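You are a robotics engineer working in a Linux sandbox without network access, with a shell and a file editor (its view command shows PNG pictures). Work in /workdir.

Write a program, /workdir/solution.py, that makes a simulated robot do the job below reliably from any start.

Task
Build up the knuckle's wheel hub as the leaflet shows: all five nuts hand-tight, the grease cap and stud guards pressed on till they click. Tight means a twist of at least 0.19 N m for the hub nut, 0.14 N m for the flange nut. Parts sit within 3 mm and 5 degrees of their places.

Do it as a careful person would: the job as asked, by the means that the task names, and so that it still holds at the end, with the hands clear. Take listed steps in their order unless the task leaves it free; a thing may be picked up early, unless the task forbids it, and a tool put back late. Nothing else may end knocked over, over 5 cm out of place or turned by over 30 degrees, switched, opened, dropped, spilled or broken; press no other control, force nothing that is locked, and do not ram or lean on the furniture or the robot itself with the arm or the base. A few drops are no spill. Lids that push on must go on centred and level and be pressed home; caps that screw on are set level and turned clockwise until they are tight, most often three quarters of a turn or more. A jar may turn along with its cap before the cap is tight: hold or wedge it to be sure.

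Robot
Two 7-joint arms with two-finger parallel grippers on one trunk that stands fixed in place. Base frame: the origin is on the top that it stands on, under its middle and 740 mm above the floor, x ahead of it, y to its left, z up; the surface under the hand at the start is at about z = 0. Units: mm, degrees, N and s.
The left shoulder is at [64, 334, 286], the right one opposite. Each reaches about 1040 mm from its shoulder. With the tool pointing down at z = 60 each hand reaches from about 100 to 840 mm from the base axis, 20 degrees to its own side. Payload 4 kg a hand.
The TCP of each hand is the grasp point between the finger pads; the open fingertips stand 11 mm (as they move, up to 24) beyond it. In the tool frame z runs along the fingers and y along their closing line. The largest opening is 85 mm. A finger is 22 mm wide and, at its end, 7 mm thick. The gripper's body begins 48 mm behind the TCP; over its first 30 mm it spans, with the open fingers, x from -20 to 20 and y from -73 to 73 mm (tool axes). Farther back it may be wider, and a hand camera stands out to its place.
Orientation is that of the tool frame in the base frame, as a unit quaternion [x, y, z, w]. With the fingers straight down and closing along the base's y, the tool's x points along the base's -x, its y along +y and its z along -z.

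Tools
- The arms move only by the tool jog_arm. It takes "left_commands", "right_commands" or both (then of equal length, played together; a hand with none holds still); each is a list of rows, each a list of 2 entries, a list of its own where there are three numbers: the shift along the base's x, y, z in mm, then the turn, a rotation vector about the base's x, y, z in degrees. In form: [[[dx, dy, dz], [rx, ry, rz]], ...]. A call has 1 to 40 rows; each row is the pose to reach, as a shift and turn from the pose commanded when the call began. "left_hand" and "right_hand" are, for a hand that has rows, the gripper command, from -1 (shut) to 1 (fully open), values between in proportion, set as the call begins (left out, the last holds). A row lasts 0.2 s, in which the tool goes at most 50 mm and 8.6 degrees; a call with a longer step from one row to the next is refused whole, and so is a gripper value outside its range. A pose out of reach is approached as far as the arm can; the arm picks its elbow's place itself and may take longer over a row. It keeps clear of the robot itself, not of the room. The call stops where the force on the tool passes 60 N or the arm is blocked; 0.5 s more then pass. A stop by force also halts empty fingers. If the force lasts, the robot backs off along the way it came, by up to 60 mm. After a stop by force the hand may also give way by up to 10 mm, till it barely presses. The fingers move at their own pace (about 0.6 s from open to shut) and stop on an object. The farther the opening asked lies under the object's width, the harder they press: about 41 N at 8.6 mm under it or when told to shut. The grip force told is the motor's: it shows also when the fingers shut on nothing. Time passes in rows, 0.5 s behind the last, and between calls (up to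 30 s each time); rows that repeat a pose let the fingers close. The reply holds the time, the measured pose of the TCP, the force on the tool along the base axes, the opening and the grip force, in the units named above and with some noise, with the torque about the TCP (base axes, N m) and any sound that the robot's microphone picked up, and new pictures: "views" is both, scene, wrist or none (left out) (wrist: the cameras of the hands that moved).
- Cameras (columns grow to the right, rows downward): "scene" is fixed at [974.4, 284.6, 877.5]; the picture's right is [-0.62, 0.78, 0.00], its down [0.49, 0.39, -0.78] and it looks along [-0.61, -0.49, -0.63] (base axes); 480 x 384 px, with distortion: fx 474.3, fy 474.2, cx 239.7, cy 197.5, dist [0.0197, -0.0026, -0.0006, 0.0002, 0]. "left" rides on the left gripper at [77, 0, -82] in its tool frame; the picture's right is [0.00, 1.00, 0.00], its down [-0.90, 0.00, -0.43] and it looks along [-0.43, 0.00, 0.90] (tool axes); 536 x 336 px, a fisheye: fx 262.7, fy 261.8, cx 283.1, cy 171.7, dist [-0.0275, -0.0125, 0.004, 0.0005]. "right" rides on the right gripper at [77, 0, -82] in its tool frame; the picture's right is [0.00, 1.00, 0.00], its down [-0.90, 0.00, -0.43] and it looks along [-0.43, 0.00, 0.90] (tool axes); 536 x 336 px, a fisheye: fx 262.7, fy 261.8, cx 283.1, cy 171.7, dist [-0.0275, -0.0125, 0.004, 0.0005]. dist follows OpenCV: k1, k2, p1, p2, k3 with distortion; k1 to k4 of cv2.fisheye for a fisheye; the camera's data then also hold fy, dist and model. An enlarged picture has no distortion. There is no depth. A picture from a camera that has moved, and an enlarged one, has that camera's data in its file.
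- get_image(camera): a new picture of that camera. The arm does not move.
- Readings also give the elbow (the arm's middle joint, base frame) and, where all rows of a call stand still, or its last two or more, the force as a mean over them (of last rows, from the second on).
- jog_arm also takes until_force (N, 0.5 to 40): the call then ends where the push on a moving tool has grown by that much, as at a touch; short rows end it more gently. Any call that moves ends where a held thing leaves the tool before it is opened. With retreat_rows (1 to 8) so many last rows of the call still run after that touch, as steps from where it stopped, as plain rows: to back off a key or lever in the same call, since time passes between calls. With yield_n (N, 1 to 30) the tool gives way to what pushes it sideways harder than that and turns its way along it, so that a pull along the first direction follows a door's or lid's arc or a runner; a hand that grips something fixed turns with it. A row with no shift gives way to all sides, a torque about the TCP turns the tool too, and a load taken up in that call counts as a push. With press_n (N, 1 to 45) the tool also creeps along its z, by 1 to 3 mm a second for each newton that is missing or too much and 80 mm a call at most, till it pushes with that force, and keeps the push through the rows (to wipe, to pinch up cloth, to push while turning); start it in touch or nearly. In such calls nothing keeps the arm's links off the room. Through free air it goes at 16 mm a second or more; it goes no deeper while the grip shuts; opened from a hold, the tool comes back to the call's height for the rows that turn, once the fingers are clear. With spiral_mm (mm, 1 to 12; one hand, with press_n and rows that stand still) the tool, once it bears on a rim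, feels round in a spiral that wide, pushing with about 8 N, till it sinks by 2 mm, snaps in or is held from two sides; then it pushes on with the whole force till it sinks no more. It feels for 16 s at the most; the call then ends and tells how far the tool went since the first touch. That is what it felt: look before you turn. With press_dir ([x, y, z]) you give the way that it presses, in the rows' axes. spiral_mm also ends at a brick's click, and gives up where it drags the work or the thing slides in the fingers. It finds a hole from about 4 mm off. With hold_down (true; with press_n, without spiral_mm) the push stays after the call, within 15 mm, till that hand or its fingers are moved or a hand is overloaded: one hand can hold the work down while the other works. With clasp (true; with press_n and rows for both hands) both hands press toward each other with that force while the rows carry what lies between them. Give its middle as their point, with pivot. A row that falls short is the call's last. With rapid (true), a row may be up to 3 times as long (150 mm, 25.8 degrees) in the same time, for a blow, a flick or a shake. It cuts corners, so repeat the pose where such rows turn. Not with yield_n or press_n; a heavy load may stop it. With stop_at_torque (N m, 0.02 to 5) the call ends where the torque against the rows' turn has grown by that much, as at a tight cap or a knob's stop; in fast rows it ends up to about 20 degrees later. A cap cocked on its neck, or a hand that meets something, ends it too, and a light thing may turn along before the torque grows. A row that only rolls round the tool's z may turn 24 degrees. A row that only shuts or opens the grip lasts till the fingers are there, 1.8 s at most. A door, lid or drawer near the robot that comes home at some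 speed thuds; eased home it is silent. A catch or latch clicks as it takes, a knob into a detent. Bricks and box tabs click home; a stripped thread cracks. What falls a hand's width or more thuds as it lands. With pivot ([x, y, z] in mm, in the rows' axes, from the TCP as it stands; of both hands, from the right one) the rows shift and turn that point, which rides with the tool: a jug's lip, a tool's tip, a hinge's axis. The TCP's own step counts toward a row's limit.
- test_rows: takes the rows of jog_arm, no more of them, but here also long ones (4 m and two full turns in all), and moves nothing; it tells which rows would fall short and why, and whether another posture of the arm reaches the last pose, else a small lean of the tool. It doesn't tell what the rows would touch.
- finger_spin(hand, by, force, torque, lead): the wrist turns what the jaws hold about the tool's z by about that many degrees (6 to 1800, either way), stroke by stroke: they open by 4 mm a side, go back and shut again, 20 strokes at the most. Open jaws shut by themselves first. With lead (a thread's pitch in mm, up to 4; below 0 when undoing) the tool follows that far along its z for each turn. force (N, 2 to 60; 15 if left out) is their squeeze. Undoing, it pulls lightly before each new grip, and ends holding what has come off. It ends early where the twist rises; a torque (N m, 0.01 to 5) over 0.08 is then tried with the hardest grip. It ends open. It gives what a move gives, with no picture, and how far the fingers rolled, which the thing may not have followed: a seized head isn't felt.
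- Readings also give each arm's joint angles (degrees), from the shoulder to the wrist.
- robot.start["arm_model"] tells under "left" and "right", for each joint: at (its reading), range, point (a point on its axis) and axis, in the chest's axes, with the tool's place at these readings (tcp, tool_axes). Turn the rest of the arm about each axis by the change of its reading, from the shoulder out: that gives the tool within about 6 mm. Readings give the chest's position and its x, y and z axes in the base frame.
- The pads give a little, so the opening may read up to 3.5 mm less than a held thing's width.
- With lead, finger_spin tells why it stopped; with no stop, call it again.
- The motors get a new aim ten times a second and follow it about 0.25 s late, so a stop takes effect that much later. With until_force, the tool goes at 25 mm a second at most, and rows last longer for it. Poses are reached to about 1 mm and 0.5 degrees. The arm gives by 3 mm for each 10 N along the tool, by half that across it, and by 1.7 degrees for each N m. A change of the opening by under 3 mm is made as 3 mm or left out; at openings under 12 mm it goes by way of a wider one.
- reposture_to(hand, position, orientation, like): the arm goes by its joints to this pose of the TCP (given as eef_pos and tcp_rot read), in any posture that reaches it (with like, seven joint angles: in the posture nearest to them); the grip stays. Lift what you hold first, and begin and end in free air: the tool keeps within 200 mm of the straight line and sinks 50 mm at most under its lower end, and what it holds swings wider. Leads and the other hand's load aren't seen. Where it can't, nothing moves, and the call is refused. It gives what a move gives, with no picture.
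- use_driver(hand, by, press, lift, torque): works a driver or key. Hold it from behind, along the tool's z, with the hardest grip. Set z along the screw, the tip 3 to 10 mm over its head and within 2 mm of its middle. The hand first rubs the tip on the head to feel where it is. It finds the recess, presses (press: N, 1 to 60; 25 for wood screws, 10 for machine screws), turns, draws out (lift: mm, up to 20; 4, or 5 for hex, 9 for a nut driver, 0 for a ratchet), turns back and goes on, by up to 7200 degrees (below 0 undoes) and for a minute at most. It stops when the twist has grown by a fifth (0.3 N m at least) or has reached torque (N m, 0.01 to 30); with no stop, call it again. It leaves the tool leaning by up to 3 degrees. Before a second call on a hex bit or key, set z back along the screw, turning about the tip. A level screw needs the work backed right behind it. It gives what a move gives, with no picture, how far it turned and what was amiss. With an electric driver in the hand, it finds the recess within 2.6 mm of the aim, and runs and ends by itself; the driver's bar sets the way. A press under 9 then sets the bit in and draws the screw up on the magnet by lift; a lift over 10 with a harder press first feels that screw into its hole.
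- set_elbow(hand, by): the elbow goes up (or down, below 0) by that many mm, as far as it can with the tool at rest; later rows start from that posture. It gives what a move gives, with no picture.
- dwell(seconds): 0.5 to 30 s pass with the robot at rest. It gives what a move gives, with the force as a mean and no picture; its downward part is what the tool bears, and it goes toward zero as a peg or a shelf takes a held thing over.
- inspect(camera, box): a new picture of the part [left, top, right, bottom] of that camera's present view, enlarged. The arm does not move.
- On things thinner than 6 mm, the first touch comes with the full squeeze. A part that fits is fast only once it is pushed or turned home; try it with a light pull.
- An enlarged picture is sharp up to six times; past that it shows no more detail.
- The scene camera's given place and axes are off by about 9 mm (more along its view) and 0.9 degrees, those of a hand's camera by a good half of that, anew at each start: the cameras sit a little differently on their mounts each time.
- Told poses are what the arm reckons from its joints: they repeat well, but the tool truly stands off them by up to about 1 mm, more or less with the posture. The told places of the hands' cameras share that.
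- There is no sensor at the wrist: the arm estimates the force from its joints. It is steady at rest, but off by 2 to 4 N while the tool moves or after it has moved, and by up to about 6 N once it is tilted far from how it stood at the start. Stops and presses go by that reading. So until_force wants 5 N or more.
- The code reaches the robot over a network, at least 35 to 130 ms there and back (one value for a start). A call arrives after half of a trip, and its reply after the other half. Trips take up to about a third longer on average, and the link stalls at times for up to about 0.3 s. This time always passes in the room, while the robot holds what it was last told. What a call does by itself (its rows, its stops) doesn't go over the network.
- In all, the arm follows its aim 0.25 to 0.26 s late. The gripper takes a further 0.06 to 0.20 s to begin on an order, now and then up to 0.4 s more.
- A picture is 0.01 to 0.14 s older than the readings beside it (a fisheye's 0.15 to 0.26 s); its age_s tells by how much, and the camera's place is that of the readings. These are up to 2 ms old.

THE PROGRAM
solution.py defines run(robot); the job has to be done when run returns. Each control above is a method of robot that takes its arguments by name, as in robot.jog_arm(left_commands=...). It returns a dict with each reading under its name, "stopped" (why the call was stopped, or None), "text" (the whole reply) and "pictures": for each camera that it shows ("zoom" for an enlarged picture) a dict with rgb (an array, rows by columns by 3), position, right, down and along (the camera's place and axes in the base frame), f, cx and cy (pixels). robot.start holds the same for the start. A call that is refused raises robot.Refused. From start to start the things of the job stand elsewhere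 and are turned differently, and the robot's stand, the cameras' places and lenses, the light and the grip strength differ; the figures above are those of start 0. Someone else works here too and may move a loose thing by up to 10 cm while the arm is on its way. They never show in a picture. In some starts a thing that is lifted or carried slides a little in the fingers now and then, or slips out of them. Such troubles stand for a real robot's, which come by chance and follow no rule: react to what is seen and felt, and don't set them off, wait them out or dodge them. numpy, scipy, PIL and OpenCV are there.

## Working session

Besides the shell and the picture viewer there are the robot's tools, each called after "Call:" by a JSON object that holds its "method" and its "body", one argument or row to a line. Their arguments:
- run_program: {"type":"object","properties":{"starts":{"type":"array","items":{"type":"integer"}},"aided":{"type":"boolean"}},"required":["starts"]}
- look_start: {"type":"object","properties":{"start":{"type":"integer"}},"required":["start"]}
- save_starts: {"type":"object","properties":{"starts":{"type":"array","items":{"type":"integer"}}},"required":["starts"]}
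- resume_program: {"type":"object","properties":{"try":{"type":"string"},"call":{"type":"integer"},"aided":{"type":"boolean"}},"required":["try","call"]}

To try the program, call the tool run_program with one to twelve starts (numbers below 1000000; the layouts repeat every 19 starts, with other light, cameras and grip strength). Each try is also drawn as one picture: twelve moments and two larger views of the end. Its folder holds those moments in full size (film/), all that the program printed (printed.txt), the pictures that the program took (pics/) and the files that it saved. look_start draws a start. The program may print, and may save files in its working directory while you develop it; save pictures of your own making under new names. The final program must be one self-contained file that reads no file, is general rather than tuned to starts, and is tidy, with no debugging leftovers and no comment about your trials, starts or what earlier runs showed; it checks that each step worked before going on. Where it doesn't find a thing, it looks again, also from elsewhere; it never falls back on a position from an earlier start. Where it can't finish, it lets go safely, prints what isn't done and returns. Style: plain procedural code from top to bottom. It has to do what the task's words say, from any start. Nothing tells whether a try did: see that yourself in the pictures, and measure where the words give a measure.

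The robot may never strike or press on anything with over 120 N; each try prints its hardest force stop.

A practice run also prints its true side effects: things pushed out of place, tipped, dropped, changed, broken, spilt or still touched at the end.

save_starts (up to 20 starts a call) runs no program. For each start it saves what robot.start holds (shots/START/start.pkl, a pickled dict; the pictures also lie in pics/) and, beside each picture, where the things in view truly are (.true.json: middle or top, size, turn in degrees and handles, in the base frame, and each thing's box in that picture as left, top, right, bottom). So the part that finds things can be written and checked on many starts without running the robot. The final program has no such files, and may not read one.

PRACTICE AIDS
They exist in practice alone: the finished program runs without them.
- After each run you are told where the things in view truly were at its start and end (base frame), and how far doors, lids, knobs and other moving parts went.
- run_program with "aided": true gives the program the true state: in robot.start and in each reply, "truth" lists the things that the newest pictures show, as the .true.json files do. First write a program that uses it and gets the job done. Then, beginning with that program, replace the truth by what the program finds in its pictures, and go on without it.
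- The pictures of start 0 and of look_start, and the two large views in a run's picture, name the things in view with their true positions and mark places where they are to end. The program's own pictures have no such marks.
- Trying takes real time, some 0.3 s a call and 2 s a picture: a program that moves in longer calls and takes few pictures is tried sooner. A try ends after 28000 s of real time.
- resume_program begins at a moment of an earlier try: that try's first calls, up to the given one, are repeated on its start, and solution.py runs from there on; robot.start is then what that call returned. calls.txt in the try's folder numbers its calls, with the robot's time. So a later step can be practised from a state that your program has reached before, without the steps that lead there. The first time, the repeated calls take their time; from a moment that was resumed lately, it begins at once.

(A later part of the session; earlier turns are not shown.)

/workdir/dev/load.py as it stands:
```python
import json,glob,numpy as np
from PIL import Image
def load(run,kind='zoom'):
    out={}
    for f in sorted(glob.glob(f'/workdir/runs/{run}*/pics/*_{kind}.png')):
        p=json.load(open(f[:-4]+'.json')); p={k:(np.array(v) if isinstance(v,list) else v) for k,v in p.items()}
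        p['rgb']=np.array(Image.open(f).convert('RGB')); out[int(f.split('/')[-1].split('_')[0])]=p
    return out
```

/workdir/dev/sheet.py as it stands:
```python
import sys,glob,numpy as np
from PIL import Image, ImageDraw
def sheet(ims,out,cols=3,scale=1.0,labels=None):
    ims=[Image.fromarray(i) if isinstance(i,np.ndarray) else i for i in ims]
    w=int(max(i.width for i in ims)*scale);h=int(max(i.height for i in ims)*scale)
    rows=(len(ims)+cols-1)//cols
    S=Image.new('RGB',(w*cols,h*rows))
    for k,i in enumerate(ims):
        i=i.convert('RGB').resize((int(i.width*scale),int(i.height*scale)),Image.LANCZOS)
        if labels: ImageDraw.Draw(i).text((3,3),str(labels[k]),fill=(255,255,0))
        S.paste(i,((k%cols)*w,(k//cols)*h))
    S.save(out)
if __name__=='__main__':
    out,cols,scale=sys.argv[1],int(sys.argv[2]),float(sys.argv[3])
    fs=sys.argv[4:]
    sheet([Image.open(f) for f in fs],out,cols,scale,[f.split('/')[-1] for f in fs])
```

```bash
cd /workdir; cat src/35_finding.py src/40_planning.py
```

```text
# ---------------------------------------------------------------- finding the loose things

LARGE = ('shield', 'bearing', 'hub')
SEARCHES = [('grey', LARGE), ('grey', ('cap', 'flange nut') + FIXTURES), ('bright', ('washer',)),
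            ('gold', ('bush', 'hub nut', 'guard')), ('red', ('seal',)), ('blue', ('sensor',))]


def bench_under(view, pixels):
    """Where the rays through the pixels meet the bench."""
    camera = view['pose']
    rays = np.concatenate([(pixels - view['centre']) / view['f'], np.ones_like(pixels[..., :1])], -1) @ camera[:3, :3].T
    return camera[:2, 3] + rays[..., :2] * camera[2, 3] / np.maximum(-rays[..., 2:], 0.3)


def pixels_of(view):
    rows, columns = view['rgb'].shape[:2]
    return np.stack(np.meshgrid(np.arange(columns), np.arange(rows)), -1).astype(float)


def hues(view):
    """Redness, yellowness and brightness of each pixel."""
    return view['tone'] @ np.array([[1, 0, 1 / 3], [-1, 1, 1 / 3], [0, -1, 1 / 3]], np.float32)


def blocked(view):
    """The pixels in which the bench is out of sight for good."""
    spots = bench_under(view, pixels_of(view))
    beyond = ((spots < BENCH[0]) | (spots > BENCH[1])).any(2)
    return (beyond | view['fingers'] | shape_mask(view, KNUCKLE, world['knuckle'])
            | shape_mask(view, SPINDLE, world['knuckle']) | shape_mask(view, TRUNK, np.eye(4)))


def learn_wood(view):
    """Takes the bench's colour as the measure for all other colours."""
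    world['wood'] = np.median(hues(view)[~blocked(view) & ~shape_mask(view, PLATE, world['knuckle'])], 0)


def colours(view):
    if 'colours' not in view:
        red, yellow, bright = (hues(view) - world['wood']).transpose(2, 0, 1)
        grey = (yellow < -0.09) & (yellow > -0.45) & (red > -0.3)
        view['colours'] = {'grey': grey, 'bright': grey & (bright > -0.22),
                           'gold': (yellow > 0.13) & (red < 0.35), 'yellow': yellow > 0.4,
                           'red': (red > 0.2) & (yellow < 0.2), 'blue': yellow < -0.42}
    return view['colours']


def resting_axes(shape, tilt):
    """The ways in which a thing can lie at a tilt, in steps fine enough for matching its outline."""
    period = shape['period'] if tilt % 180 == 0 else 360
    count = max(1, round(period / np.clip(700 / shape['size'].max(), 6, 20)))
    return [turn(Z, yaw) @ turn(Y, tilt) for yaw in np.linspace(0, period, count, False)]


def laid(shape, axes, spot, level):
    """The pose of a thing that rests at that level with its middle over the spot."""
    return frame([*(spot - (axes @ shape['middle'])[:2]), level - (shape['hull'] @ axes[2]).min()], axes)


def stencil(shape, pose, eye, cell):
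    """The thing's outline as the eye sees it on the bench, weighted against a band round it, and its corner."""
    points = placed(pose, shape['painted'])
    flat = eye[:2] + (points[:, :2] - eye[:2]) * eye[2] / (eye[2] - points[:, 2:])
    corner = flat.min(0) - 2 * cell
    cells = np.round((flat - corner) / cell).astype(int)
    inner = np.zeros(cells.max(0) + 3, np.uint8)
    inner[cells[:, 0], cells[:, 1]] = 1
    inner = cv2.morphologyEx(inner, cv2.MORPH_CLOSE, np.ones((3, 3)))
    band = cv2.dilate(inner, np.ones((5, 5))) - inner
    return (inner / inner.sum() - band / band.sum()).astype(np.float32), corner


def likeness(view, shape, axes, spot, level, signs, cell, half):
    """The pose within half of the spot whose outline best matches the signed colour mask, and how well (up to 1)."""
    eye = view['pose'][:3, 3]
    pose = laid(shape, axes, spot, level)
    weights, corner = stencil(shape, pose, eye, cell)
    count = int(half / cell)
    low = corner - count * cell
    to_view = np.array([[view['f'], 0, view['centre'][0]], [0, view['f'], view['centre'][1]], [0, 0, 1]]) @ view['pose'][:3, :3].T
    patch = cv2.warpPerspective(signs, to_view @ np.c_[cell * Y, cell * X, [*low, 0] - eye],
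                                (weights.shape[1] + 2 * count, weights.shape[0] + 2 * count), flags=cv2.WARP_INVERSE_MAP | 1)
    scores = cv2.matchTemplate(patch, weights, cv2.TM_CCORR)
    best = np.array(np.unravel_index(scores.argmax(), scores.shape))
    shrink = 1 - placed(pose, shape['middle'])[2] / eye[2]
    return shifted(pose, [*((best - count) * cell * shrink), 0]), float(scores.max())


def level_at(spot):
    """The height on which a thing with its middle over the spot rests."""
    for thing in things:
        if 'level' in SHAPES[thing['kind']] and np.linalg.norm(thing['pose'][:2, 3] - spot) < 20:
            return SHAPES[thing['kind']]['level']
    return 10.0 * solid_at(PLATE, placed(np.linalg.inv(world['knuckle']), [[*spot, 5]]))[0]


def outline_match(view, shape, pose, hidden):
    """How well the thing's colour fills its outline and ends there, up to 1."""
    scale = view['f'] / np.linalg.norm(placed(pose, shape['middle']) - view['pose'][:3, 3])
    lumps = [placed(pose, lump) for lump in shape['lumps'] if lump[:, 2].max() > shape.get('bare', 0)]
    band = outline_mask(view, lumps, int(1 + 2.5 * scale)) & ~outline_mask(view, lumps, 1) & ~hidden
    colour = colours(view)[shape['colour']]
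    filled = lookup(np.where(hidden, np.nan, colour), project(view, placed(pose, shape['painted'])), np.nan)
    return np.nansum(filled) / (np.isfinite(filled).sum() + 1) - (colour & band).sum() / (band.sum() + 1)


def share_in_sight(view, shape, pose, hidden):
    return 1 - lookup(hidden, project(view, placed(pose, shape['filling'][::5])), True).mean()


def snapped(view, shape, pose, hidden):
    """The pose nearby, shifted and turned a little, at which the edges of a large thing agree best."""
    side = np.cross(Z, pose[:3, 2])
    tilts = (-10, -5, 0, 5, 10) if np.linalg.norm(side) > 0.2 else (0,)
    spins = [yaw * Z + 0.8 * tilt * side + roll * pose[:3, 2] for yaw in (-8, -4, 0, 4, 8) for tilt in tilts for roll in tilts]
    return sweep(view, shape, pose, grid([0, 0], 10, 1.25), hidden, spins)[0][0]


def examine(view, kind, pose, hidden):
    """Fits a resting thing to the view. Its score is about 1.6 where it is right and under 1.25 where it is wrong."""
    shape = SHAPES[kind]
    tipped = 10 < angle_between(pose[:3, 2], Z) < 170
    pose, agreement = fit(view, shape, pose, [4, 4, 4, 8, 8, 10] if tipped else [4, 4, 2, 0.3, 0.3, 10], hidden, 3.0)
    shown = share_in_sight(view, shape, pose, hidden)
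    distance = np.linalg.norm(placed(pose, shape['middle']) - view['pose'][:3, 3])
    outline = outline_match(view, shape, pose, hidden)
    return dict(kind=kind, pose=pose, score=agreement + outline - 0.08 * (pose[2, 2] < 0.9), outline=outline,
                shown=shown, sharpness=shown ** 3 / distance)


def guesses_for(view, kind, blob, hidden):
    """The likeliest poses of a thing of that kind in a blob of its colour, one or two for each way to rest."""
    shape, eye = SHAPES[kind], view['pose'][:3, 3]
    spots = bench_under(view, np.argwhere(blob)[:, ::-1].astype(float))
    extent = np.ptp(spots, axis=0).max()
    if extent < 0.6 * shape['size'][:2].max():
        return []
    spot = eye[:2] + ((spots.min(0) + spots.max(0)) / 2 - eye[:2]) * (1 - shape['size'][2] / 2 / eye[2])
    cell = max(1.5, shape['size'].max() / 40)
    signs = np.where(hidden, 0, (blob & colours(view)[shape['colour']]) - 0.5).astype(np.float32)
    signs = cv2.GaussianBlur(signs, (0, 0), 0.3 * cell * view['f'] / eye[2])
    guesses = []
    for tilt in shape['rests']:
        rough = [likeness(view, shape, axes, spot, 0.0, signs, cell, extent / 2) for axes in resting_axes(shape, tilt)]
        for pose, _ in sorted(rough, key=lambda guess: -guess[1])[:3]:
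            middle = placed(pose, shape['middle'])[:2]
            guesses.append(likeness(view, shape, pose[:3, :3], middle, level_at(middle), signs, cell, 10))
    best = max(score for _, score in guesses)
    poses = [pose for pose, score in guesses if score > max(0.38, best - 0.15)]
    return [snapped(view, shape, pose, hidden) for pose in poses] if shape['size'].max() > 80 else poses


def blobs_of(view, colour, hidden):
    mask = cv2.morphologyEx((colours(view)[colour] & ~hidden).astype(np.uint8), cv2.MORPH_OPEN, np.ones((4, 4)))
    count, labels, sizes, _ = cv2.connectedComponentsWithStats(cv2.dilate(mask, np.ones((3, 3))))
    least = 130 * (view['f'] / view['pose'][2, 3]) ** 2
    return [labels == k for k in range(1, count) if sizes[k, cv2.CC_STAT_AREA] > least]


def explain(view, blob, kinds, hidden, rivals=()):
    """The thing that accounts for most of a blob, or None."""
    found = [examine(view, kind, pose, hidden) for kind in kinds for pose in guesses_for(view, kind, blob, hidden)]
    return max([thing for thing in [*found, *rivals] if thing['score'] > 1.3 and thing['shown'] > 0.6], default=None,
               key=lambda thing: (thing['score'] - 1.2) * thing['shown']
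               * np.sqrt(shape_mask(view, SHAPES[thing['kind']], thing['pose']).sum()))


def forget(thing):
    things[:] = [other for other in things if other is not thing]


def top_of(thing):
    return placed(thing['pose'], SHAPES[thing['kind']]['hull'])[:, 2].max()


def overlap(thing, other):
    """The share of a thing that lies inside another one."""
    points = placed(np.linalg.inv(other['pose']) @ thing['pose'], SHAPES[thing['kind']]['filling'][::5])
    return solid_at(SHAPES[other['kind']], points).mean()


def covered(view, kinds):
    """What is out of sight or already accounted for, when things of these kinds are sought."""
    hidden = view['blocked'].copy()
    for thing in things:
        if thing['kind'] in LARGE + kinds or not (kinds == LARGE or thing['kind'] in FIXTURES):
            hidden |= shape_mask(view, SHAPES[thing['kind']], thing['pose'])
    return hidden


def check_known(view):
    """Drops the things that are no longer where they were, and looks anew at those that now show more sharply."""
    hidden = view['blocked']
    for thing in sorted(things, key=top_of, reverse=True):
        shape = SHAPES[thing['kind']]
        if share_in_sight(view, shape, thing['pose'], hidden) > 0.75:
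            again = examine(view, thing['kind'], thing['pose'], hidden)
            sharper = again['sharpness'] > 1.1 * thing['sharpness']
            if again['score'] < (0.8 if thing['kind'] in FIXTURES else 1.1) and (sharper or again['outline'] < 0.25):
                forget(thing)
                continue
            if sharper or again['score'] > thing['score'] + 0.15:
                kinds = next(kinds for _, kinds in SEARCHES if thing['kind'] in kinds)
                blob = shape_mask(view, shape, again['pose'], 8) & ~hidden
                thing.update(explain(view, blob, kinds, hidden, [again]) or {})
        hidden = hidden | shape_mask(view, SHAPES[thing['kind']], thing['pose'])


def take_stock(view):
    """Brings the list of things up to date with a view."""
    view['blocked'] = blocked(view)
    check_known(view)
    for colour, kinds in SEARCHES:
        blobs = blobs_of(view, colour, covered(view, kinds))
        while blobs:
            blob = blobs.pop()
            thing = explain(view, blob, kinds, covered(view, kinds))
            if thing and all(overlap(thing, other) < 0.25 or other['score'] < thing['score'] for other in things):
                things[:] = [other for other in things if overlap(other, thing) < 0.25] + [thing]
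                blobs += blobs_of(view, colour, covered(view, kinds) | ~blob)


# ---------------------------------------------------------------- planning grasps and ways

def surroundings(skip=None):
    """Points on everything that the arm must keep clear of."""
    bodies = [(shape, world['knuckle']) for shape in (KNUCKLE, SPINDLE, PLATE)] + [(TRUNK, np.eye(4))]
    bodies += [(SHAPES[thing['kind']], thing['pose']) for thing in things + fitted if thing is not skip]
    points = np.vstack([placed(pose, shape['skin']) for shape, pose in bodies])
    tall = points[(points[:, 2] > 150) & (np.hypot(*(points - SHOULDER['right'])[:, :2].T) > 80)]
    return dict(points=points, tree=cKDTree(points), tall=cKDTree(tall))


def box_corners(pose, boxes):
    return placed(pose, [(x, y, z) for box in boxes for x in box[:, 0] for y in box[:, 1] for z in box[:, 2]])


def hand_room(pose, width, points):
    """The least distance of the hand from the points, less an allowance for all but the fingers; 20 at most."""
    local = (points - pose[:3, 3]) @ pose[:3, :3]
    local = local[(np.abs(local - [22, 0, -160]) < [105, 100, 205]).all(1)]
    boxes = gripper_boxes(width)
    outside = np.maximum(np.maximum(boxes[:, 0] - local[:, None], local[:, None] - boxes[:, 1]), 0)
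    rooms = np.linalg.norm(outside, axis=2) - 4.0 * (boxes[:, 1, 2] < -10)
    wrist = np.hypot(*local[local[:, 2] < -95, :2].T) - 48
    lowest = pose[2, 3] + (boxes[boxes[:, 1, 2] < -10] * pose[2, :3]).min(1).sum(1).min()
    return min(rooms.min(initial=20), wrist.min(initial=20), lowest - 4)


def arm_room(pose, scene):
    """The lesser of the room to the joint limits (degrees) and of the arm's links to tall things (mm)."""
    angles, margin = joints_for(pose)
    if margin <= 0:
        return margin
    elbow = SHOULDER['right'] + UPPER_ARM * turn(Z, angles[0]) @ turn(Y, angles[1]) @ Z
    links = np.vstack([np.linspace(SHOULDER['right'], elbow, 14)[3:], np.linspace(elbow, wrist_of(pose), 12)])
    return min(margin - 3, scene['tall'].query(links, distance_upper_bound=100)[0].min() - 62)


def crowding(room):
    """The cost of passing with so little room."""
    return np.inf if room < 1 else max(0.0, 6 / room - 0.5)


def way_cost(poses, width, scene, load=None, bound=np.inf):
    """The cost of the tightest place on a way. A load is a cloud of points in the tool's frame."""
    cost = 0.0
    for pose in poses:
        room = min(arm_room(pose, scene), hand_room(pose, width, scene['points']))
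        if load is not None:
            room = min(room, scene['tree'].query(placed(pose, load), distance_upper_bound=30)[0].min(initial=30) - 2)
        cost = max(cost, crowding(room))
        if cost >= bound:
            return np.inf
    return cost


def load_of(kind, held):
    skin = SHAPES[kind]['skin']
    return placed(held, skin[::1 + len(skin) // 500])


def way_out(grasp, kind, held, scene, bound):
    """The best way up from a grasp on the bench to its perch, and its cost."""
    width, load = GRIPS[kind][2] + 10, load_of(kind, held)
    lift = line(grasp, shifted(grasp, 30 * Z), 10)
    least = way_cost([grasp] + lift, width, scene, bound=bound)
    touching = scene['tree'].query(placed(grasp, load))[0] < 8
    least = max(least, way_cost(lift, width, scene, load[~touching], bound)) if least < bound else least
    escapes = [np.zeros(3), -70 * grasp[:3, 2]] + [np.r_[side, 25] for far in (50, 110) for side in circle(far, 8)]
    best = None
    for escape in escapes:
        extra = np.linalg.norm(escape) / 300
        if least + extra >= bound:
            break
        aside = line(lift[-1], shifted(lift[-1], escape), 15)
        rest = aside + arc(aside[-1], perch(aside[-1]), 22)
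        cost = max(least, way_cost(rest, width, scene, load, bound - extra)) + extra
        if cost < bound:
            best, bound = [grasp] + lift + rest, cost
    return best, bound


def grasps_of(thing):
    """Tool poses that hold a thing without touching what it rests on, each with a cost for its leaning."""
    tips, top, width, places = GRIPS[thing['kind']]
    floor = 1.0 + 10.0 * (level_at(placed(thing['pose'], SHAPES[thing['kind']]['middle'])[:2]) == 10)
    fingers = gripper_boxes(width)[:4]
    grasps = []
    for x, y, yaw in places:
        for lean in [*range(-40, 40, 5), *range(40, 320, 10)]:
            axes = facing_down(yaw, lean)
            slant = angle_between(thing['pose'][:3, :3] @ axes[:, 2], -Z)
            if slant > 52 or abs(thing['pose'][2, :3] @ axes[:, 1]) > 0.2:
                continue
            standing = thing['pose'][2, 2] > 0.35
            height = tips + 11 * (abs(axes[2, 2]) + abs(axes[2, 0])) if standing else (tips + top) / 2 + 2
            pose = thing['pose'] @ frame(np.array([x, y, height]) + (11 - tip_reach(width)) * axes[:, 2], axes)
            rise = max(0.0, floor - box_corners(pose, fingers)[:, 2].min())
            off_centre = abs(wrapped(heading([x, y]) - 130)) / 60 if x or y else 0.0
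            if rise < 12:
                askew = abs(wrapped(lean))
                grasps.append((slant / 60 + askew / 25 + 0.3 * (askew > 0) + off_centre, shifted(pose, rise * Z)))
    return sorted(grasps, key=lambda grasp: grasp[0])


def shortfall(kind, held):
    """How far above its seat a part must stay for the fingers to keep off what lies round the seat."""
    tips, _, width, _ = GRIPS[kind]
    return max(0.0, tips - 1 - box_corners(np.linalg.inv(held), gripper_boxes(width)[:2])[:, 2].min())


def way_in(kind, seat, held, scene, bound=np.inf):
    """The best way from a perch to where the held part hovers over its seat, the seat as turned for it, and the cost."""
    shape, width = SHAPES[kind], GRIPS[kind][2] + 8
    period = shape['period'] if kind in LARGE else 15
    best = None, None
    for spin in range(0, 360, period):
        turned = seat @ upright(0, 0, 0, spin)
        low = turned @ upright(0, 0, shortfall(kind, held)) @ np.linalg.inv(held)
        terms = arm_terms(low)
        extra = abs(terms[5]) / 400 + angle_between(low[:3, 2], -Z) / 200
        if extra >= bound:
            continue
        rise = line(low, shifted(turned @ np.linalg.inv(held), hover_height(kind, seat) * seat[:3, 2]), 20)
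        way = arc(rise[-1], perch(rise[-1]), 30)
        cost = extra + max(way_cost([low] + rise, width, scene, bound=bound - extra) / 4,
                           way_cost(way, width, scene, load_of(kind, held), bound - extra))
        if cost < bound:
            best, bound = (way[::-1] + rise[-1:], turned), cost
    return *best, bound


def hover_height(kind, seat):
    """How far above its seat a part is clear of the spindle, the stud or the hole that takes it."""
    on_spindle = np.linalg.norm(seat[:2, 3] - world['knuckle'][:2, 3]) < 10
    return 300 - seat[2, 3] if on_spindle else 30.0


def plan_pick(thing, seat, barred=()):
    """The best way up from a grasp of a thing, or None. Grasps that also serve for its seat come first."""
    kind, scene = thing['kind'], surroundings(thing)
    own = placed(thing['pose'], SHAPES[kind]['skin'])
    best, bound, seat_costs = None, 30.0, {}
    for cost, grasp in grasps_of(thing):
        if cost >= bound:
            break
        held = np.linalg.inv(grasp) @ thing['pose']
        if joints_for(grasp)[1] < 4 or any(gap(grasp, other)[1] < 12 for other in barred):
            continue
        if hand_room(grasp, GRIPS[kind][2] + 10, own) < 0.3:
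            continue
        way, tightness = way_out(grasp, kind, held, scene, bound - cost)
        if way is None:
            continue
        key = tuple(np.round(held[:3, :3] if kind in LARGE else held[:3, 2], 1).ravel())
        if key not in seat_costs:
            seat_costs[key] = way_in(kind, seat, held, scene, 6.0)[2] if held[2, 2] < -0.6 else 6.0
        if cost + tightness + seat_costs[key] < bound:
            best, bound = way, cost + tightness + seat_costs[key]
    return best, bound
```

```bash
cd /workdir; cat dev/core.py; cat dev/t3.py; cat /tmp/p.py; ls dev runs
```

```text
import glob,sys,pickle,time,json
sys.path.insert(0,'/workdir/dev')
exec(''.join(open(f).read() for f in sorted(glob.glob('/workdir/src/*.py'))))
from sheet import sheet
np.set_printoptions(precision=2,suppress=True,linewidth=170)
NOM=frame([77,0,-82],Rot.from_matrix(np.array([[0,1,0],[-.9033,0,-.429],[-.429,0,.9033]]).T).as_matrix())
def mount_from(x): return NOM@frame(x[:3],Rot.from_rotvec(x[3:6],degrees=True).as_matrix())
def mount_to(M):
    D=np.linalg.inv(NOM)@M; return np.r_[D[:3,3],Rot.from_matrix(D[:3,:3]).as_rotvec(degrees=True)]
world["mount"]=mount_from([0.87,5.43,-3.4,-0.53,0.72,-0.43])
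def V(e):
    s=e['state'];h=e['hand']
    return make_view(e['pic'],frame(s[h+'_eef_pos'],Rot.from_quat(s[h+'_tcp_rot']).as_matrix()),s[h+'_opening'])
def L(run): return [e for e in pickle.load(open(glob.glob(f'/workdir/runs/{run}*/log.pkl')[0],'rb')) if e['box'] is not None]
def overlay(v,items,scale=1,mask=None,crop=None):
    im=cv2.resize((255*(v['rgb']/255.)**.8).astype(np.uint8),None,fx=scale,fy=scale,interpolation=cv2.INTER_CUBIC)
    if mask is not None:
        m=cv2.resize(mask.astype(np.uint8),None,fx=scale,fy=scale,interpolation=cv2.INTER_NEAREST)
        im[cv2.morphologyEx(m,cv2.MORPH_GRADIENT,np.ones((2,2)))>0]=(0,160,255)
    U=[]
    for sh,P in items:
        sh=SHAPES[sh] if isinstance(sh,str) else sh
        p,t,_=visible_edges(v,sh,P,np.zeros_like(v['fingers']) if mask is None else mask)
        for u in project(v,placed(P,p)):
            q=np.round((u+.5)*scale-.5).astype(int); U.append(q); im[q[1]:q[1]+1+(scale>1),q[0]:q[0]+1+(scale>1)]=(255,0,0) if sh.get('colour') not in('red','bronze') else (0,255,0)
    if crop and U:
        U=np.array(U); c=(U.min(0)+U.max(0))//2; r=int((U.max(0)-U.min(0)).max()*.56)
        im=cv2.resize(cv2.getRectSubPix(im,(2*r,2*r),(float(c[0]),float(c[1]))),(crop,crop),interpolation=cv2.INTER_AREA)
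    return im
def pr(P):
    return np.r_[P[:3,3],heading(P[:3,0]),angle_between(P[:3,2],Z)]
from load import load
def V6(p):
    R=Rot.from_matrix(np.array([p[k] for k in('right','down','along')]).T).as_matrix()
    return make_view(p,frame(p['position'],R)@np.linalg.inv(NOM),85)
TR={'shield':[upright(255,-596.5,0,-2)],'bearing':[upright(405,-465,0,-82)],'seal':[upright(410,-659)],'hub':[upright(409,-74,0,98)],'washer':[upright(215,85,12)],
 'bush':[upright(485,-288),upright(80,-175)],'sensor':[upright(195,176)],'flange nut':[upright(158,-145,0,40),upright(244,10,0,-170),upright(294,-160,0,-123),upright(450,162,0,-13)],
 'hub nut':[upright(314,173,0,-91)],'cap':[upright(420,-288)],'guard':[upright(281,-61),upright(373,92)]}
def part_views():
    out={}
    vs=[V6(p) for p in load('006').values() if p['rgb'].shape[0]==536]+[V(e) for e in L('007') if e['pic']['rgb'].shape[0]==536]
    for v in vs:
        for k,Ps in TR.items():
            for P in Ps:
                u=project(v,placed(P,SHAPES[k]['hull']))
                if u.min()>-40 and u.max()<576 and np.ptp(u,axis=0).max()>150: out.setdefault(k,[]).append((v,P))
    return out
NAMES={'splash shield':'shield','bearing unit':'bearing','grease seal':'seal','wheel hub':'hub','hub washer':'washer','guide bush':'bush','speed sensor':'sensor','flange nut':'flange nut','hub nut':'hub nut','grease cap':'cap','stud guard':'guard'}
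def true_parts(s):
    out=[]
    for t in json.load(open(f'/workdir/shots/{s%19}/pics/000_scene.true.json'))['things']:
        k=NAMES[t['name']]; R=turn(Z,t['yaw'])
        out.append((k,frame(np.array(t['centre'])-R@SHAPES[k]['middle'],R),t['tilt']))
    return out
def survey_views(s,run='013',tags=('S',)):
    E=[e for e in pickle.load(open(f'/workdir/runs/{run}_start{s}/log.pkl','rb'))]
    world['mount']=E[0]['mount']; world['knuckle']=E[0]['K']
    return [V(e) for e in E if e['tag'] in tags]
def report(s,verbose=False):
    T=true_parts(s); used=set(); msg=[]; errs=[]
    for k,P,tilt in T:
        c=placed(P,SHAPES[k]['middle']); m=[(np.linalg.norm(placed(t['pose'],SHAPES[k]['middle'])-c),i) for i,t in enumerate(things) if t['kind']==k]
        if not m or min(m)[0]>12: msg.append(f'MISS {k} {c.round()}'); continue
        d,i=min(m); used.add(i); tl=angle_between(things[i]['pose'][:3,2],Z); errs.append(things[i]['score'])
        if abs(tl-tilt)>8 or (d>3 and k!='shield'): msg.append(f'OFF {k} {c.round()} d{d:.1f} tilt {tl:.0f}/{tilt} s{things[i]["score"]:.2f}')
    rest=[t for i,t in enumerate(things) if i not in used]
    msg.append('fix '+' '.join(f"{t['kind']}:{t['score']:.2f}" for t in rest if t['kind'] in FIXTURES))
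    g=[t for t in rest if t['kind']=='guard']
    msg.append('guards '+' '.join(f"{t['pose'][:2,3].round()}/{angle_between(t['pose'][:3,2],Z):.0f}" for t in g))
    for t in rest:
        if t['kind'] not in FIXTURES+('guard',): msg.append(f"EXTRA {t['kind']} {t['pose'][:3,3].round()} tilt {angle_between(t['pose'][:3,2],Z):.0f} s{t['score']:.2f}")
    print(s,'minscore %.2f'%min(errs),' | '.join(msg))
SEATS=[('bush',upright(90,64,205)),('bush',upright(90,-64,205)),
 ('sensor',frame([-41,87,237],turn(Z,114.5)@turn(Y,31))@upright(0,0,-19)),('shield',upright(0,0,229,90)),('bearing',upright(0,0,206,90))]+[('flange nut',upright(x,y,237)) for x,y in STUDS]+[('seal',upright(0,0,250)),('hub',upright(0,0,208)),('washer',upright(0,0,272)),('hub nut',upright(0,0,275)),('cap',upright(0,0,270))]+[('guard',upright(x,y,262)) for x,y in WHEEL_STUDS]
TILTED={0:('bush',None),2:('sensor',None),9:('hub',None),11:('hub',None),12:('hub',None)}
def load_layout(s):
    things.clear(); fitted.clear()
    if s in (0,1,2,6,8,9,11,12):
        try: things[:]=pickle.load(open(f'/tmp/things{s}.pkl','rb')); survey_views(s,tags=())
        except FileNotFoundError:
            learn_wood(survey_views(s,tags=('K0',))[0])
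            for v in survey_views(s): take_stock(v)
            pickle.dump(things,open(f'/tmp/things{s}.pkl','wb'))
        return
    dy=50 if s==17 else 0; world['knuckle']=upright(315,-300+dy)
    for k,P,t in true_parts(s):
        if k=='shield': P=shield_true(s)
        things.append(dict(kind=k,pose=P))
    for k,P in (('rack',upright(325,-35+dy)),('washer rest',upright(215,85+dy)),('hub holder',upright(215,-65+dy))): things.append(dict(kind=k,pose=P))
def shield_true(s):
    return [P for k,P,t in true_parts(s) if k=='shield'][0]
import time
_look=look
def look_(points=None,box=None,tag=''):
    v=LOOK(points,box); LOG.append(dict(tag=tag,hand='right',pic=readings['pictures']['zoom'],state={k:x for k,x in readings.items() if k!='pictures'},box=1)); return v
def run(robot):
    t0=time.time()
    world['robot']=robot; readings.update(robot.start); h='right'
    world['lens']=robot.start['pictures']['right']
    world['mount']=frame([77,0,-82],Rot.from_matrix(np.array([[0,1,0],[-.9033,0,-.429],[-.429,0,.9033]]).T).as_matrix())
    reposture('left',frame([220,540,400],facing_down(55)))
    reposture(h,frame([310,-255,470],facing_down(0)))
    follow(h,[tool(h)]); v=look_(box=[153,0,413,215],tag='K0'); print('wall',time.time()-t0)
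    K=spot_knuckle(v); print('K',K[:3,3],heading(K[:3,0])); print('wall',time.time()-t0)
    S=[(v['tool'],np.linalg.inv(v['pose'])@K)]
    c=placed(K,260*Z)
    for yaw,lean,dist,ray in [(-100,0,190,(-.3,0,.954)),(-30,0,260,(0,.45,.893)),(0,0,190,(-.33,0,.944)),(0,0,260,(0,-.45,.893)),(60,20,200,(-.3,0,.954)),(140,0,190,(-.3,0,.954))]:
        T=camera_pose(c,dist,facing_down(yaw,lean),ray); follow(h,arc(h,tool(h),T)+[T]*2)
        v=look_(placed(K,SHAPES['spindle']['hull']*[1.25,1.25,1]),tag='K')
        P=K
        sh,sc=sweep(v,SHAPES['spindle'],K,grid([0,0],16,.6),v['fingers']); P=shifted(K,sh[0])
        P,q=fit(v,SHAPES['spindle'],P,[4,4,6,1,1,1],v['fingers'],3); P,q=fit(v,SHAPES['spindle'],P,[4,4,6,1,1,1],v['fingers'],1); print(P[:3,3],q)
        S.append((v['tool'],np.linalg.inv(v['pose'])@P))
        world['mount'],K=solve_mount(S,K)
    print(world['mount'].round(4).tolist(),K[:3,3],heading(K[:3,0])); LOG[0]['mount']=world['mount']; LOG[0]['K']=K
    print('wall',time.time()-t0)
    for x,y,z,yaw,lean in [(190,-270,400,100,0),(180,-90,400,60,0),(170,130,400,75,0),(410,110,390,52,0),(430,-60,400,35,0),(300,-90,360,80,15),(480,-300,400,5,5),(330,-560,400,-40,0),(400,-640,400,-45,0),(190,-640,400,-70,0)]:
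        travel(h,frame([x,y,z],facing_down(yaw,lean)),400); look_(box=[173,0,393,210],tag='S')
    print('wall',time.time()-t0)
    pickle.dump(LOG,open('log.pkl','wb'))
exec(open('/workdir/dev/core.py').read())
for s in map(int,sys.argv[1:]):
    load_layout(s); out=[]; T0=time.time()
    for kind,seat in SEATS:
        seat=world['knuckle']@seat
        c=[t for t in things if t['kind']==kind]
        if not c: continue
        t=c[0]; t0=time.time(); way,cost=plan_pick(t,seat)
        if way is None: out.append(f"**{kind} {t['pose'][:2,3].round()} NONE**")
        else:
            held=np.linalg.inv(way[0])@t['pose']
            if cost>1.2: out.append(f"{kind}{t['pose'][:2,3].round().astype(int)} c{cost:.1f} slant{angle_between(way[0][:3,2],-Z):.0f} askew{angle_between(held[:3,2],-Z):.0f} esc{np.linalg.norm(way[4][:3,3]-way[3][:3,3])>1:d} {time.time()-t0:.0f}s")
        forget(t); fitted.append(dict(kind=kind,pose=seat))
    print(s,'%.0fs'%(time.time()-T0),' | '.join(out),flush=True)
dev:
base0.py
cal0.py
core.py
load.py
meas.py
mech_common.py
plot.py
rings.py
sheet.py
show.sh
t1.py
t2.py
t3.py
x1.npy

runs:
002_start1
003_start1
004_start1
005_start1
006_start1
007_start1
008_start1
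009_start1
010_start1
011_start1
012_start1
013_start0
013_start1
013_start11
013_start12
013_start2
013_start6
013_start8
013_start9
```

```bash
cd /workdir; cat dev/mech_common.py dev/t1.py dev/t2.py dev/sheet.py dev/show.sh; cat solution.py | grep -n "def follow" -A75 | head -130
```

```text
import pickle
LOG=[]
_act=act
def act(control,**a):
    r=_act(control,**a)
    if control not in('inspect','get_image'):
        h=a.get('hand') or ('left' if 'left_commands' in a else 'right')
        extra={k:v for k,v in a.items() if not k.endswith('commands') and k not in('hand','like','position','orientation')}
        world['n']=world.get('n',0)+1
        print(world['n'],control,extra,'t',r['clock'],r[h+'_eef_pos'],'F',r[h+'_force'],'T',r[h+'_torque'],'op',r[h+'_opening'],r[h+'_gripper_force'],'q',np.round(r[h+'_joint angles']).astype(int).tolist(),'STOP' if r['stopped'] else '',r['stopped'] or '')
        if control=='finger_spin' or any(k in a for k in('press_n','until_force','stop_at_torque')):
            print('    TEXT',' | '.join(l for l in r['text'].split('\n') if not l.startswith(('left','right','chest','clock'))))
    else: world['n']=world.get('n',0)+1
    return r
def snap(h,box=(190,110,380,300),tag=''):
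    r=act('inspect',camera=h,box=list(box)); LOG.append(dict(tag=tag,hand=h,pic=r['pictures']['zoom'],state={k:v for k,v in readings.items() if k!='pictures'},box=box))
    print(world['n'],'pic',tag)
def travel(h,T,z=420,width=None):
    a=tool(h); up=shifted(a,[0,0,max(0,z-a[2,3])]); over=shifted(T,[0,0,max(0,z-T[2,3])])
    return follow(h,line(a,up)+arc(h,up,over)+line(over,T),width)
def best_yaw(h,p,yaws,lean=0):
    return max(yaws,key=lambda y:-abs(arm_terms(h,frame(p,facing_down(y,lean)))[5]))
def pick(h,P,G,w,opn,close=0,z=420,tag=''):
    T=P@G
    travel(h,shifted(T,[0,0,60]),z,opn)
    go(h,T,step=20,rest=1)
    set_jaws(h,close)
    snap(h,tag=tag+' grip')
    return np.linalg.inv(P)@tool(h)
def grip(tipz,w,yaw=0,lean=0):
    R=facing_down(yaw,lean)
    return frame(np.array([0,0,tipz])-tip_reach(w)*R[:,2],R)
K=upright(313.6,-300.2)
_follow=follow
def follow(h,poses,width=None,**o):
    for p in poses[-1:]:
        if joints_for(h,p)[1]<0: raise RuntimeError('unreachable %s %s'%(p[:3,3],joints_for(h,p)))
    r=_follow(h,poses,width,**o)
    if not o and (r['stopped'] or gap(tool(h),poses[-1])[0]>12):
        print(r['text']); pickle.dump(LOG,open('log.pkl','wb')); raise RuntimeError('did not arrive')
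    return r
def truth(*names):
    for t in readings.get('truth',[]):
        if any(n in t['name'] for n in names) and t['centre'][2]>100: print('   TRUTH',t['name'],t['centre'],t['yaw'],t['tilt'],t['foot_top_z'])
def look(h,Xp,yaw,lean,dist=200,half=45,tag='',z=360):
    R=facing_down(yaw,lean); travel(h,frame(np.array(Xp)-R@([77,0,-82]+dist*np.array([-.33,0,.944])),R),z); snap(h,(283-half,145-half,283+half,145+half),tag)
def run(robot):
    world['robot']=robot; readings.update(robot.start); h='right'
    reposture('left',frame([200,560,350],facing_down(60)))
    reposture(h,frame([400,-290,420],facing_down(0)))
    # bush
    P=upright(485,-288); G=pick(h,P,grip(21,20),20,36,tag='bush')
    T=K@upright(90.1,67.6,217.5-20)@G
    travel(h,shifted(T,[0,0,28]),360); snap(h,tag='bush over')
    go(h,shifted(T,[0,0,22]),rest=1)
    follow(h,[tool(h)]*2,press_n=12,spiral_mm=4); snap(h,tag='bush in')
    print('expected',T[:3,3])
    set_jaws(h,34); go(h,shifted(tool(h),[0,0,50])); snap(h,(183,60,383,260),tag='bush done')
    # sensor
    P=upright(195,176,0,70); G=pick(h,P,grip(14.5,16),16,32,z=360,tag='sensor')
    ax=np.array([-0.245,0.538,0.806]); ax/=np.linalg.norm(ax)
    Q=K@frame(np.array([-39.6,83.0,232.9])-12*ax,turn(Z,114.5)@turn(Y,36.25)); T=Q@G
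    travel(h,shifted(T,ax*22),380); snap(h,tag='sensor over')
    go(h,shifted(T,ax*14),rest=1)
    follow(h,[tool(h)]*2,press_n=12,spiral_mm=4); snap(h,tag='sensor in')
    print('expected',T[:3,3])
    set_jaws(h,30); go(h,shifted(tool(h),ax*50)); snap(h,(183,60,383,260),tag='sensor done')
    # shield
    P=upright(255.0,-596.5,0,-2); a=170
    G=upright(98*np.cos(np.radians(a)),98*np.sin(np.radians(a)))@grip(3.5,2,a+90)
    G=pick(h,P,G,2,24,z=400,tag='shield')
    go(h,shifted(tool(h),[0,0,30]),rest=3); snap(h,(33,0,533,336),tag='shield lifted')
    T=K@upright(0,0,228.3,90)@G
    travel(h,shifted(T,[0,0,80]),370); snap(h,(33,0,533,336),tag='shield over')
    go(h,shifted(T,[0,0,28]),rest=2); snap(h,(33,0,533,336),tag='shield near')
    follow(h,[tool(h)]*2,press_n=8,spiral_mm=4); snap(h,(33,0,533,336),tag='shield in')
    print('expected',T[:3,3])
    set_jaws(h,20); go(h,shifted(tool(h),[0,0,150])); snap(h,(33,0,533,336),tag='shield done')
    pickle.dump(LOG,open('log.pkl','wb'))
import time
def run(robot):
    world['robot']=robot; readings.update(robot.start); h='right'; world['n']=58
    # bearing
    P=upright(405,-465,0,-82); G=pick(h,P,grip(32.5,52,90),52,72,z=400,tag='bearing')
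    T=K@upright(0,0,206,-90)@G
    travel(h,shifted(T,[0,0,95]),400); snap(h,(153,60,413,320),tag='bearing over')
    go(h,shifted(T,[0,0,30]),step=15,rest=1,until_force=10); snap(h,(153,60,413,320),tag='bearing near')
    follow(h,[tool(h)]*2,press_n=15,spiral_mm=4); snap(h,(153,60,413,320),tag='bearing in'); truth('bearing','shield')
    print('expected',T[:3,3])
    set_jaws(h,68); go(h,shifted(tool(h),[0,0,90])); snap(h,(183,60,383,260),tag='bearing done'); truth('bearing','shield')
    # seal
    P=upright(410,-659,0,0); G=pick(h,P,grip(1.5,57),57,75,close=54,z=400,tag='seal')
    T=K@upright(0,0,249.5)@G
    travel(h,shifted(T,[0,0,55]),380); snap(h,(153,60,413,320),tag='seal over'); truth('seal')
    go(h,shifted(T,[0,0,8]),step=15,rest=1,until_force=10)
    follow(h,[tool(h)]*2,press_n=10,spiral_mm=3); snap(h,(153,60,413,320),tag='seal in'); truth('seal')
    print('expected',T[:3,3])
    set_jaws(h,70); go(h,shifted(tool(h),[0,0,90])); snap(h,(183,60,383,260),tag='seal done'); truth('seal')
    # hub
    P=upright(409,-74,0,8); G=pick(h,P,grip(53,48),48,66,z=400,tag='hub')
    T=K@upright(0,0,209)@G
    travel(h,shifted(T,[0,0,92]),420); snap(h,(153,60,413,320),tag='hub over'); truth('wheel')
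    follow(h,[tool(h)]*2,press_n=15,spiral_mm=4); snap(h,(153,60,413,320),tag='hub in 1'); truth('wheel')
    follow(h,[tool(h)]*2,press_n=15,spiral_mm=4); snap(h,(153,60,413,320),tag='hub in 2'); truth('wheel')
    print('expected',T[:3,3])
    set_jaws(h,64); go(h,shifted(tool(h),[0,0,90])); snap(h,(183,60,383,260),tag='hub done'); truth('wheel','seal')
    pickle.dump(LOG,open('log.pkl','wb'))
import sys,glob,numpy as np
from PIL import Image, ImageDraw
def sheet(ims,out,cols=3,scale=1.0,labels=None):
    ims=[Image.fromarray(i) if isinstance(i,np.ndarray) else i for i in ims]
    w=int(max(i.width for i in ims)*scale);h=int(max(i.height for i in ims)*scale)
    rows=(len(ims)+cols-1)//cols
    S=Image.new('RGB',(w*cols,h*rows))
    for k,i in enumerate(ims):
        i=i.convert('RGB').resize((int(i.width*scale),int(i.height*scale)),Image.LANCZOS)
        if labels: ImageDraw.Draw(i).text((3,3),str(labels[k]),fill=(255,255,0))
        S.paste(i,((k%cols)*w,(k//cols)*h))
    S.save(out)
if __name__=='__main__':
    out,cols,scale=sys.argv[1],int(sys.argv[2]),float(sys.argv[3])
    fs=sys.argv[4:]
    sheet([Image.open(f) for f in fs],out,cols,scale,[f.split('/')[-1] for f in fs])
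#!/bin/bash
cat $1/printed.txt | sed 's/ T \[[^]]*\]//; s/; the commanded pose is now the measured one//g; s/STOP stopped.*/STOP/; s/ q \[[^]]*\]//; s/jog_arm //; s/right_hand/rh/; s/\(\.[0-9][0-9]\)[0-9]*/\1/g' | grep -v '^    TEXT $' | cut -c1-200
334:def follow(hand, poses, width=None, **options):
335-    """Takes the tool through the poses. Gives the last reply; a stop ends the way."""
336-    if width is not None:
337-        options[hand + '_hand'] = float(np.clip(width / 42.5 - 1, -1, 1))
338-    start = tool(hand)
339-    for first in range(0, len(poses), 40):
340-        rows = [[(pose[:3, 3] - start[:3, 3]).tolist(),
341-                 Rot.from_matrix(pose[:3, :3] @ start[:3, :3].T).as_rotvec(degrees=True).tolist()]
342-                for pose in poses[first:first + 40]]
343-        reply = act('jog_arm', **{hand + '_commands': rows}, **options)
344-        if reply['stopped']:
345-            break
346-        start = poses[first + len(rows) - 1]
347-    return reply
348-
349-
350-def go(hand, pose, step=46.0, rest=0, **options):
351-    return follow(hand, line(tool(hand), pose, step) + [pose] * rest, **options)
352-
353-
354-def set_jaws(hand, width):
355-    return follow(hand, [tool(hand)], width)
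356-
357-
358-def reposture(hand, pose):
359-    return act('reposture_to', hand=hand, position=pose[:3, 3].tolist(),
360-               orientation=Rot.from_matrix(pose[:3, :3]).as_quat().tolist(), like=joints_for(hand, pose)[0].tolist())
361-
362-# ---------------------------------------------------------------- the hand's camera
363-
364-def project(view, points):
365-    local = (points - view['pose'][:3, 3]) @ view['pose'][:3, :3]
366-    return view['centre'] + view['f'] * local[..., :2] / np.maximum(local[..., 2:], 1.0)
367-
368-
369-def outline_mask(view, point_sets, grow=2):
370-    mask = np.zeros(view['rgb'].shape[:2], np.uint8)
371-    for points in point_sets:
372-        pixels = np.clip(project(view, points), -5000, 5000).round().astype(np.int32)
373-        cv2.fillConvexPoly(mask, cv2.convexHull(pixels), 1)
374-    return cv2.dilate(mask, np.ones((2 * grow + 1,) * 2)) > 0
375-
376-
377-def shape_mask(view, shape, pose, grow=2):
378-    return outline_mask(view, [placed(pose, corners_of(piece)) for piece in shape['pieces']], grow)
379-
380-
381-def aim_view(view):
382-    """Sets the camera's pose from the mount, and masks the fingers."""
383-    view['pose'] = view['tool'] @ world['mount']
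384-    corners = [[(x, y, z) for x in box[:, 0] for y in box[:, 1] for z in box[:, 2]]
385-               for box in gripper_boxes(view['opening'])[:11]]
386-    view['fingers'] = outline_mask(view, [placed(view['tool'], box) for box in corners])
387-
388-
389-def make_view(picture, pose, width):
390-    tone = np.log(picture['rgb'].astype(np.float32) + 16)
391-    view = dict(rgb=picture['rgb'], tone=cv2.GaussianBlur(tone, (0, 0), 0.9), f=picture['f'],
392-                centre=np.array([picture['cx'], picture['cy']]), tool=pose, opening=width)
393-    aim_view(view)
394-    return view
395-
396-
397-def lookup(image, pixels, outside):
398-    column, row = np.round(pixels[..., 0]).astype(int), np.round(pixels[..., 1]).astype(int)
399-    inside = (column >= 2) & (row >= 2) & (column < image.shape[1] - 2) & (row < image.shape[0] - 2)
400-    return np.where(inside, image[row * inside, column * inside], outside)
401-
402-
403-def visible_edges(view, shape, pose, hidden):
404-    """The edges of a shape that show in a view, in the shape's frame, and their share of all that face it."""
405-    points, tangents = edges_from(shape, placed(np.linalg.inv(pose), view['pose'][:3, 3]))
406-    shown = ~lookup(hidden, project(view, placed(pose, points)), True)
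407-    return points[shown], tangents[shown], shown.mean() if len(shown) else 0.0
408-
409-
--
590:def follow(h,poses,width=None,**o):
591-    for p in poses[-1:]:
592-        if joints_for(h,p)[1]<0: raise RuntimeError('unreachable %s %s'%(p[:3,3],joints_for(h,p)))
593-    r=_follow(h,poses,width,**o)
594-    if not o and (r['stopped'] or gap(tool(h),poses[-1])[0]>12):
595-        print(r['text']); pickle.dump(LOG,open('log.pkl','wb')); raise RuntimeError('did not arrive')
596-    return r
597-def truth(*names):
598-    for t in readings.get('truth',[]):
599-        if any(n in t['name'] for n in names) and t['centre'][2]>100: print('   TRUTH',t['name'],t['centre'],t['yaw'],t['tilt'],t['foot_top_z'])
600-def look(h,Xp,yaw,lean,dist=200,half=45,tag='',z=360):
601-    R=facing_down(yaw,lean); travel(h,frame(np.array(Xp)-R@([77,0,-82]+dist*np.array([-.33,0,.944])),R),z); snap(h,(283-half,145-half,283+half,145+half),tag)
602-import time
603-_look=look
604-def look_(points=None,box=None,tag=''):
605-    v=LOOK(points,box); LOG.append(dict(tag=tag,hand='right',pic=readings['pictures']['zoom'],state={k:x for k,x in readings.items() if k!='pictures'},box=1)); return v
606-def run(robot):
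607-    t0=time.time()
608-    world['robot']=robot; readings.update(robot.start); h='right'
609-    world['lens']=robot.start['pictures']['right']
610-    world['mount']=frame([77,0,-82],Rot.from_matrix(np.array([[0,1,0],[-.9033,0,-.429],[-.429,0,.9033]]).T).as_matrix())
611-    reposture('left',frame([220,540,400],facing_down(55)))
612-    reposture(h,frame([310,-255,470],facing_down(0)))
613-    follow(h,[tool(h)]); v=look_(box=[153,0,413,215],tag='K0'); print('wall',time.time()-t0)
614-    K=spot_knuckle(v); print('K',K[:3,3],heading(K[:3,0])); print('wall',time.time()-t0)
615-    S=[(v['tool'],np.linalg.inv(v['pose'])@K)]
616-    c=placed(K,260*Z)
617-    for yaw,lean,dist,ray in [(-100,0,190,(-.3,0,.954)),(-30,0,260,(0,.45,.893)),(0,0,190,(-.33,0,.944)),(0,0,260,(0,-.45,.893)),(60,20,200,(-.3,0,.954)),(140,0,190,(-.3,0,.954))]:
618-        T=camera_pose(c,dist,facing_down(yaw,lean),ray); follow(h,arc(h,tool(h),T)+[T]*2)
619-        v=look_(placed(K,SHAPES['spindle']['hull']*[1.25,1.25,1]),tag='K')
620-        P=K
621-        sh,sc=sweep(v,SHAPES['spindle'],K,grid([0,0],16,.6),v['fingers']); P=shifted(K,sh[0])
622-        P,q=fit(v,SHAPES['spindle'],P,[4,4,6,1,1,1],v['fingers'],3); P,q=fit(v,SHAPES['spindle'],P,[4,4,6,1,1,1],v['fingers'],1); print(P[:3,3],q)
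623-        S.append((v['tool'],np.linalg.inv(v['pose'])@P))
624-        world['mount'],K=solve_mount(S,K)
625-    print(world['mount'].round(4).tolist(),K[:3,3],heading(K[:3,0])); LOG[0]['mount']=world['mount']; LOG[0]['K']=K
626-    print('wall',time.time()-t0)
627-    for x,y,z,yaw,lean in [(190,-270,400,100,0),(180,-90,400,60,0),(170,130,400,75,0),(410,110,390,52,0),(430,-60,400,35,0),(300,-90,360,80,15),(480,-300,400,5,5),(330,-560,400,-40,0),(400,-640,400,-45,0),(190,-640,400,-70,0)]:
628-        travel(h,frame([x,y,z],facing_down(yaw,lean)),400); look_(box=[173,0,393,210],tag='S')
629-    print('wall',time.time()-t0)
630-    pickle.dump(LOG,open('log.pkl','wb'))
```

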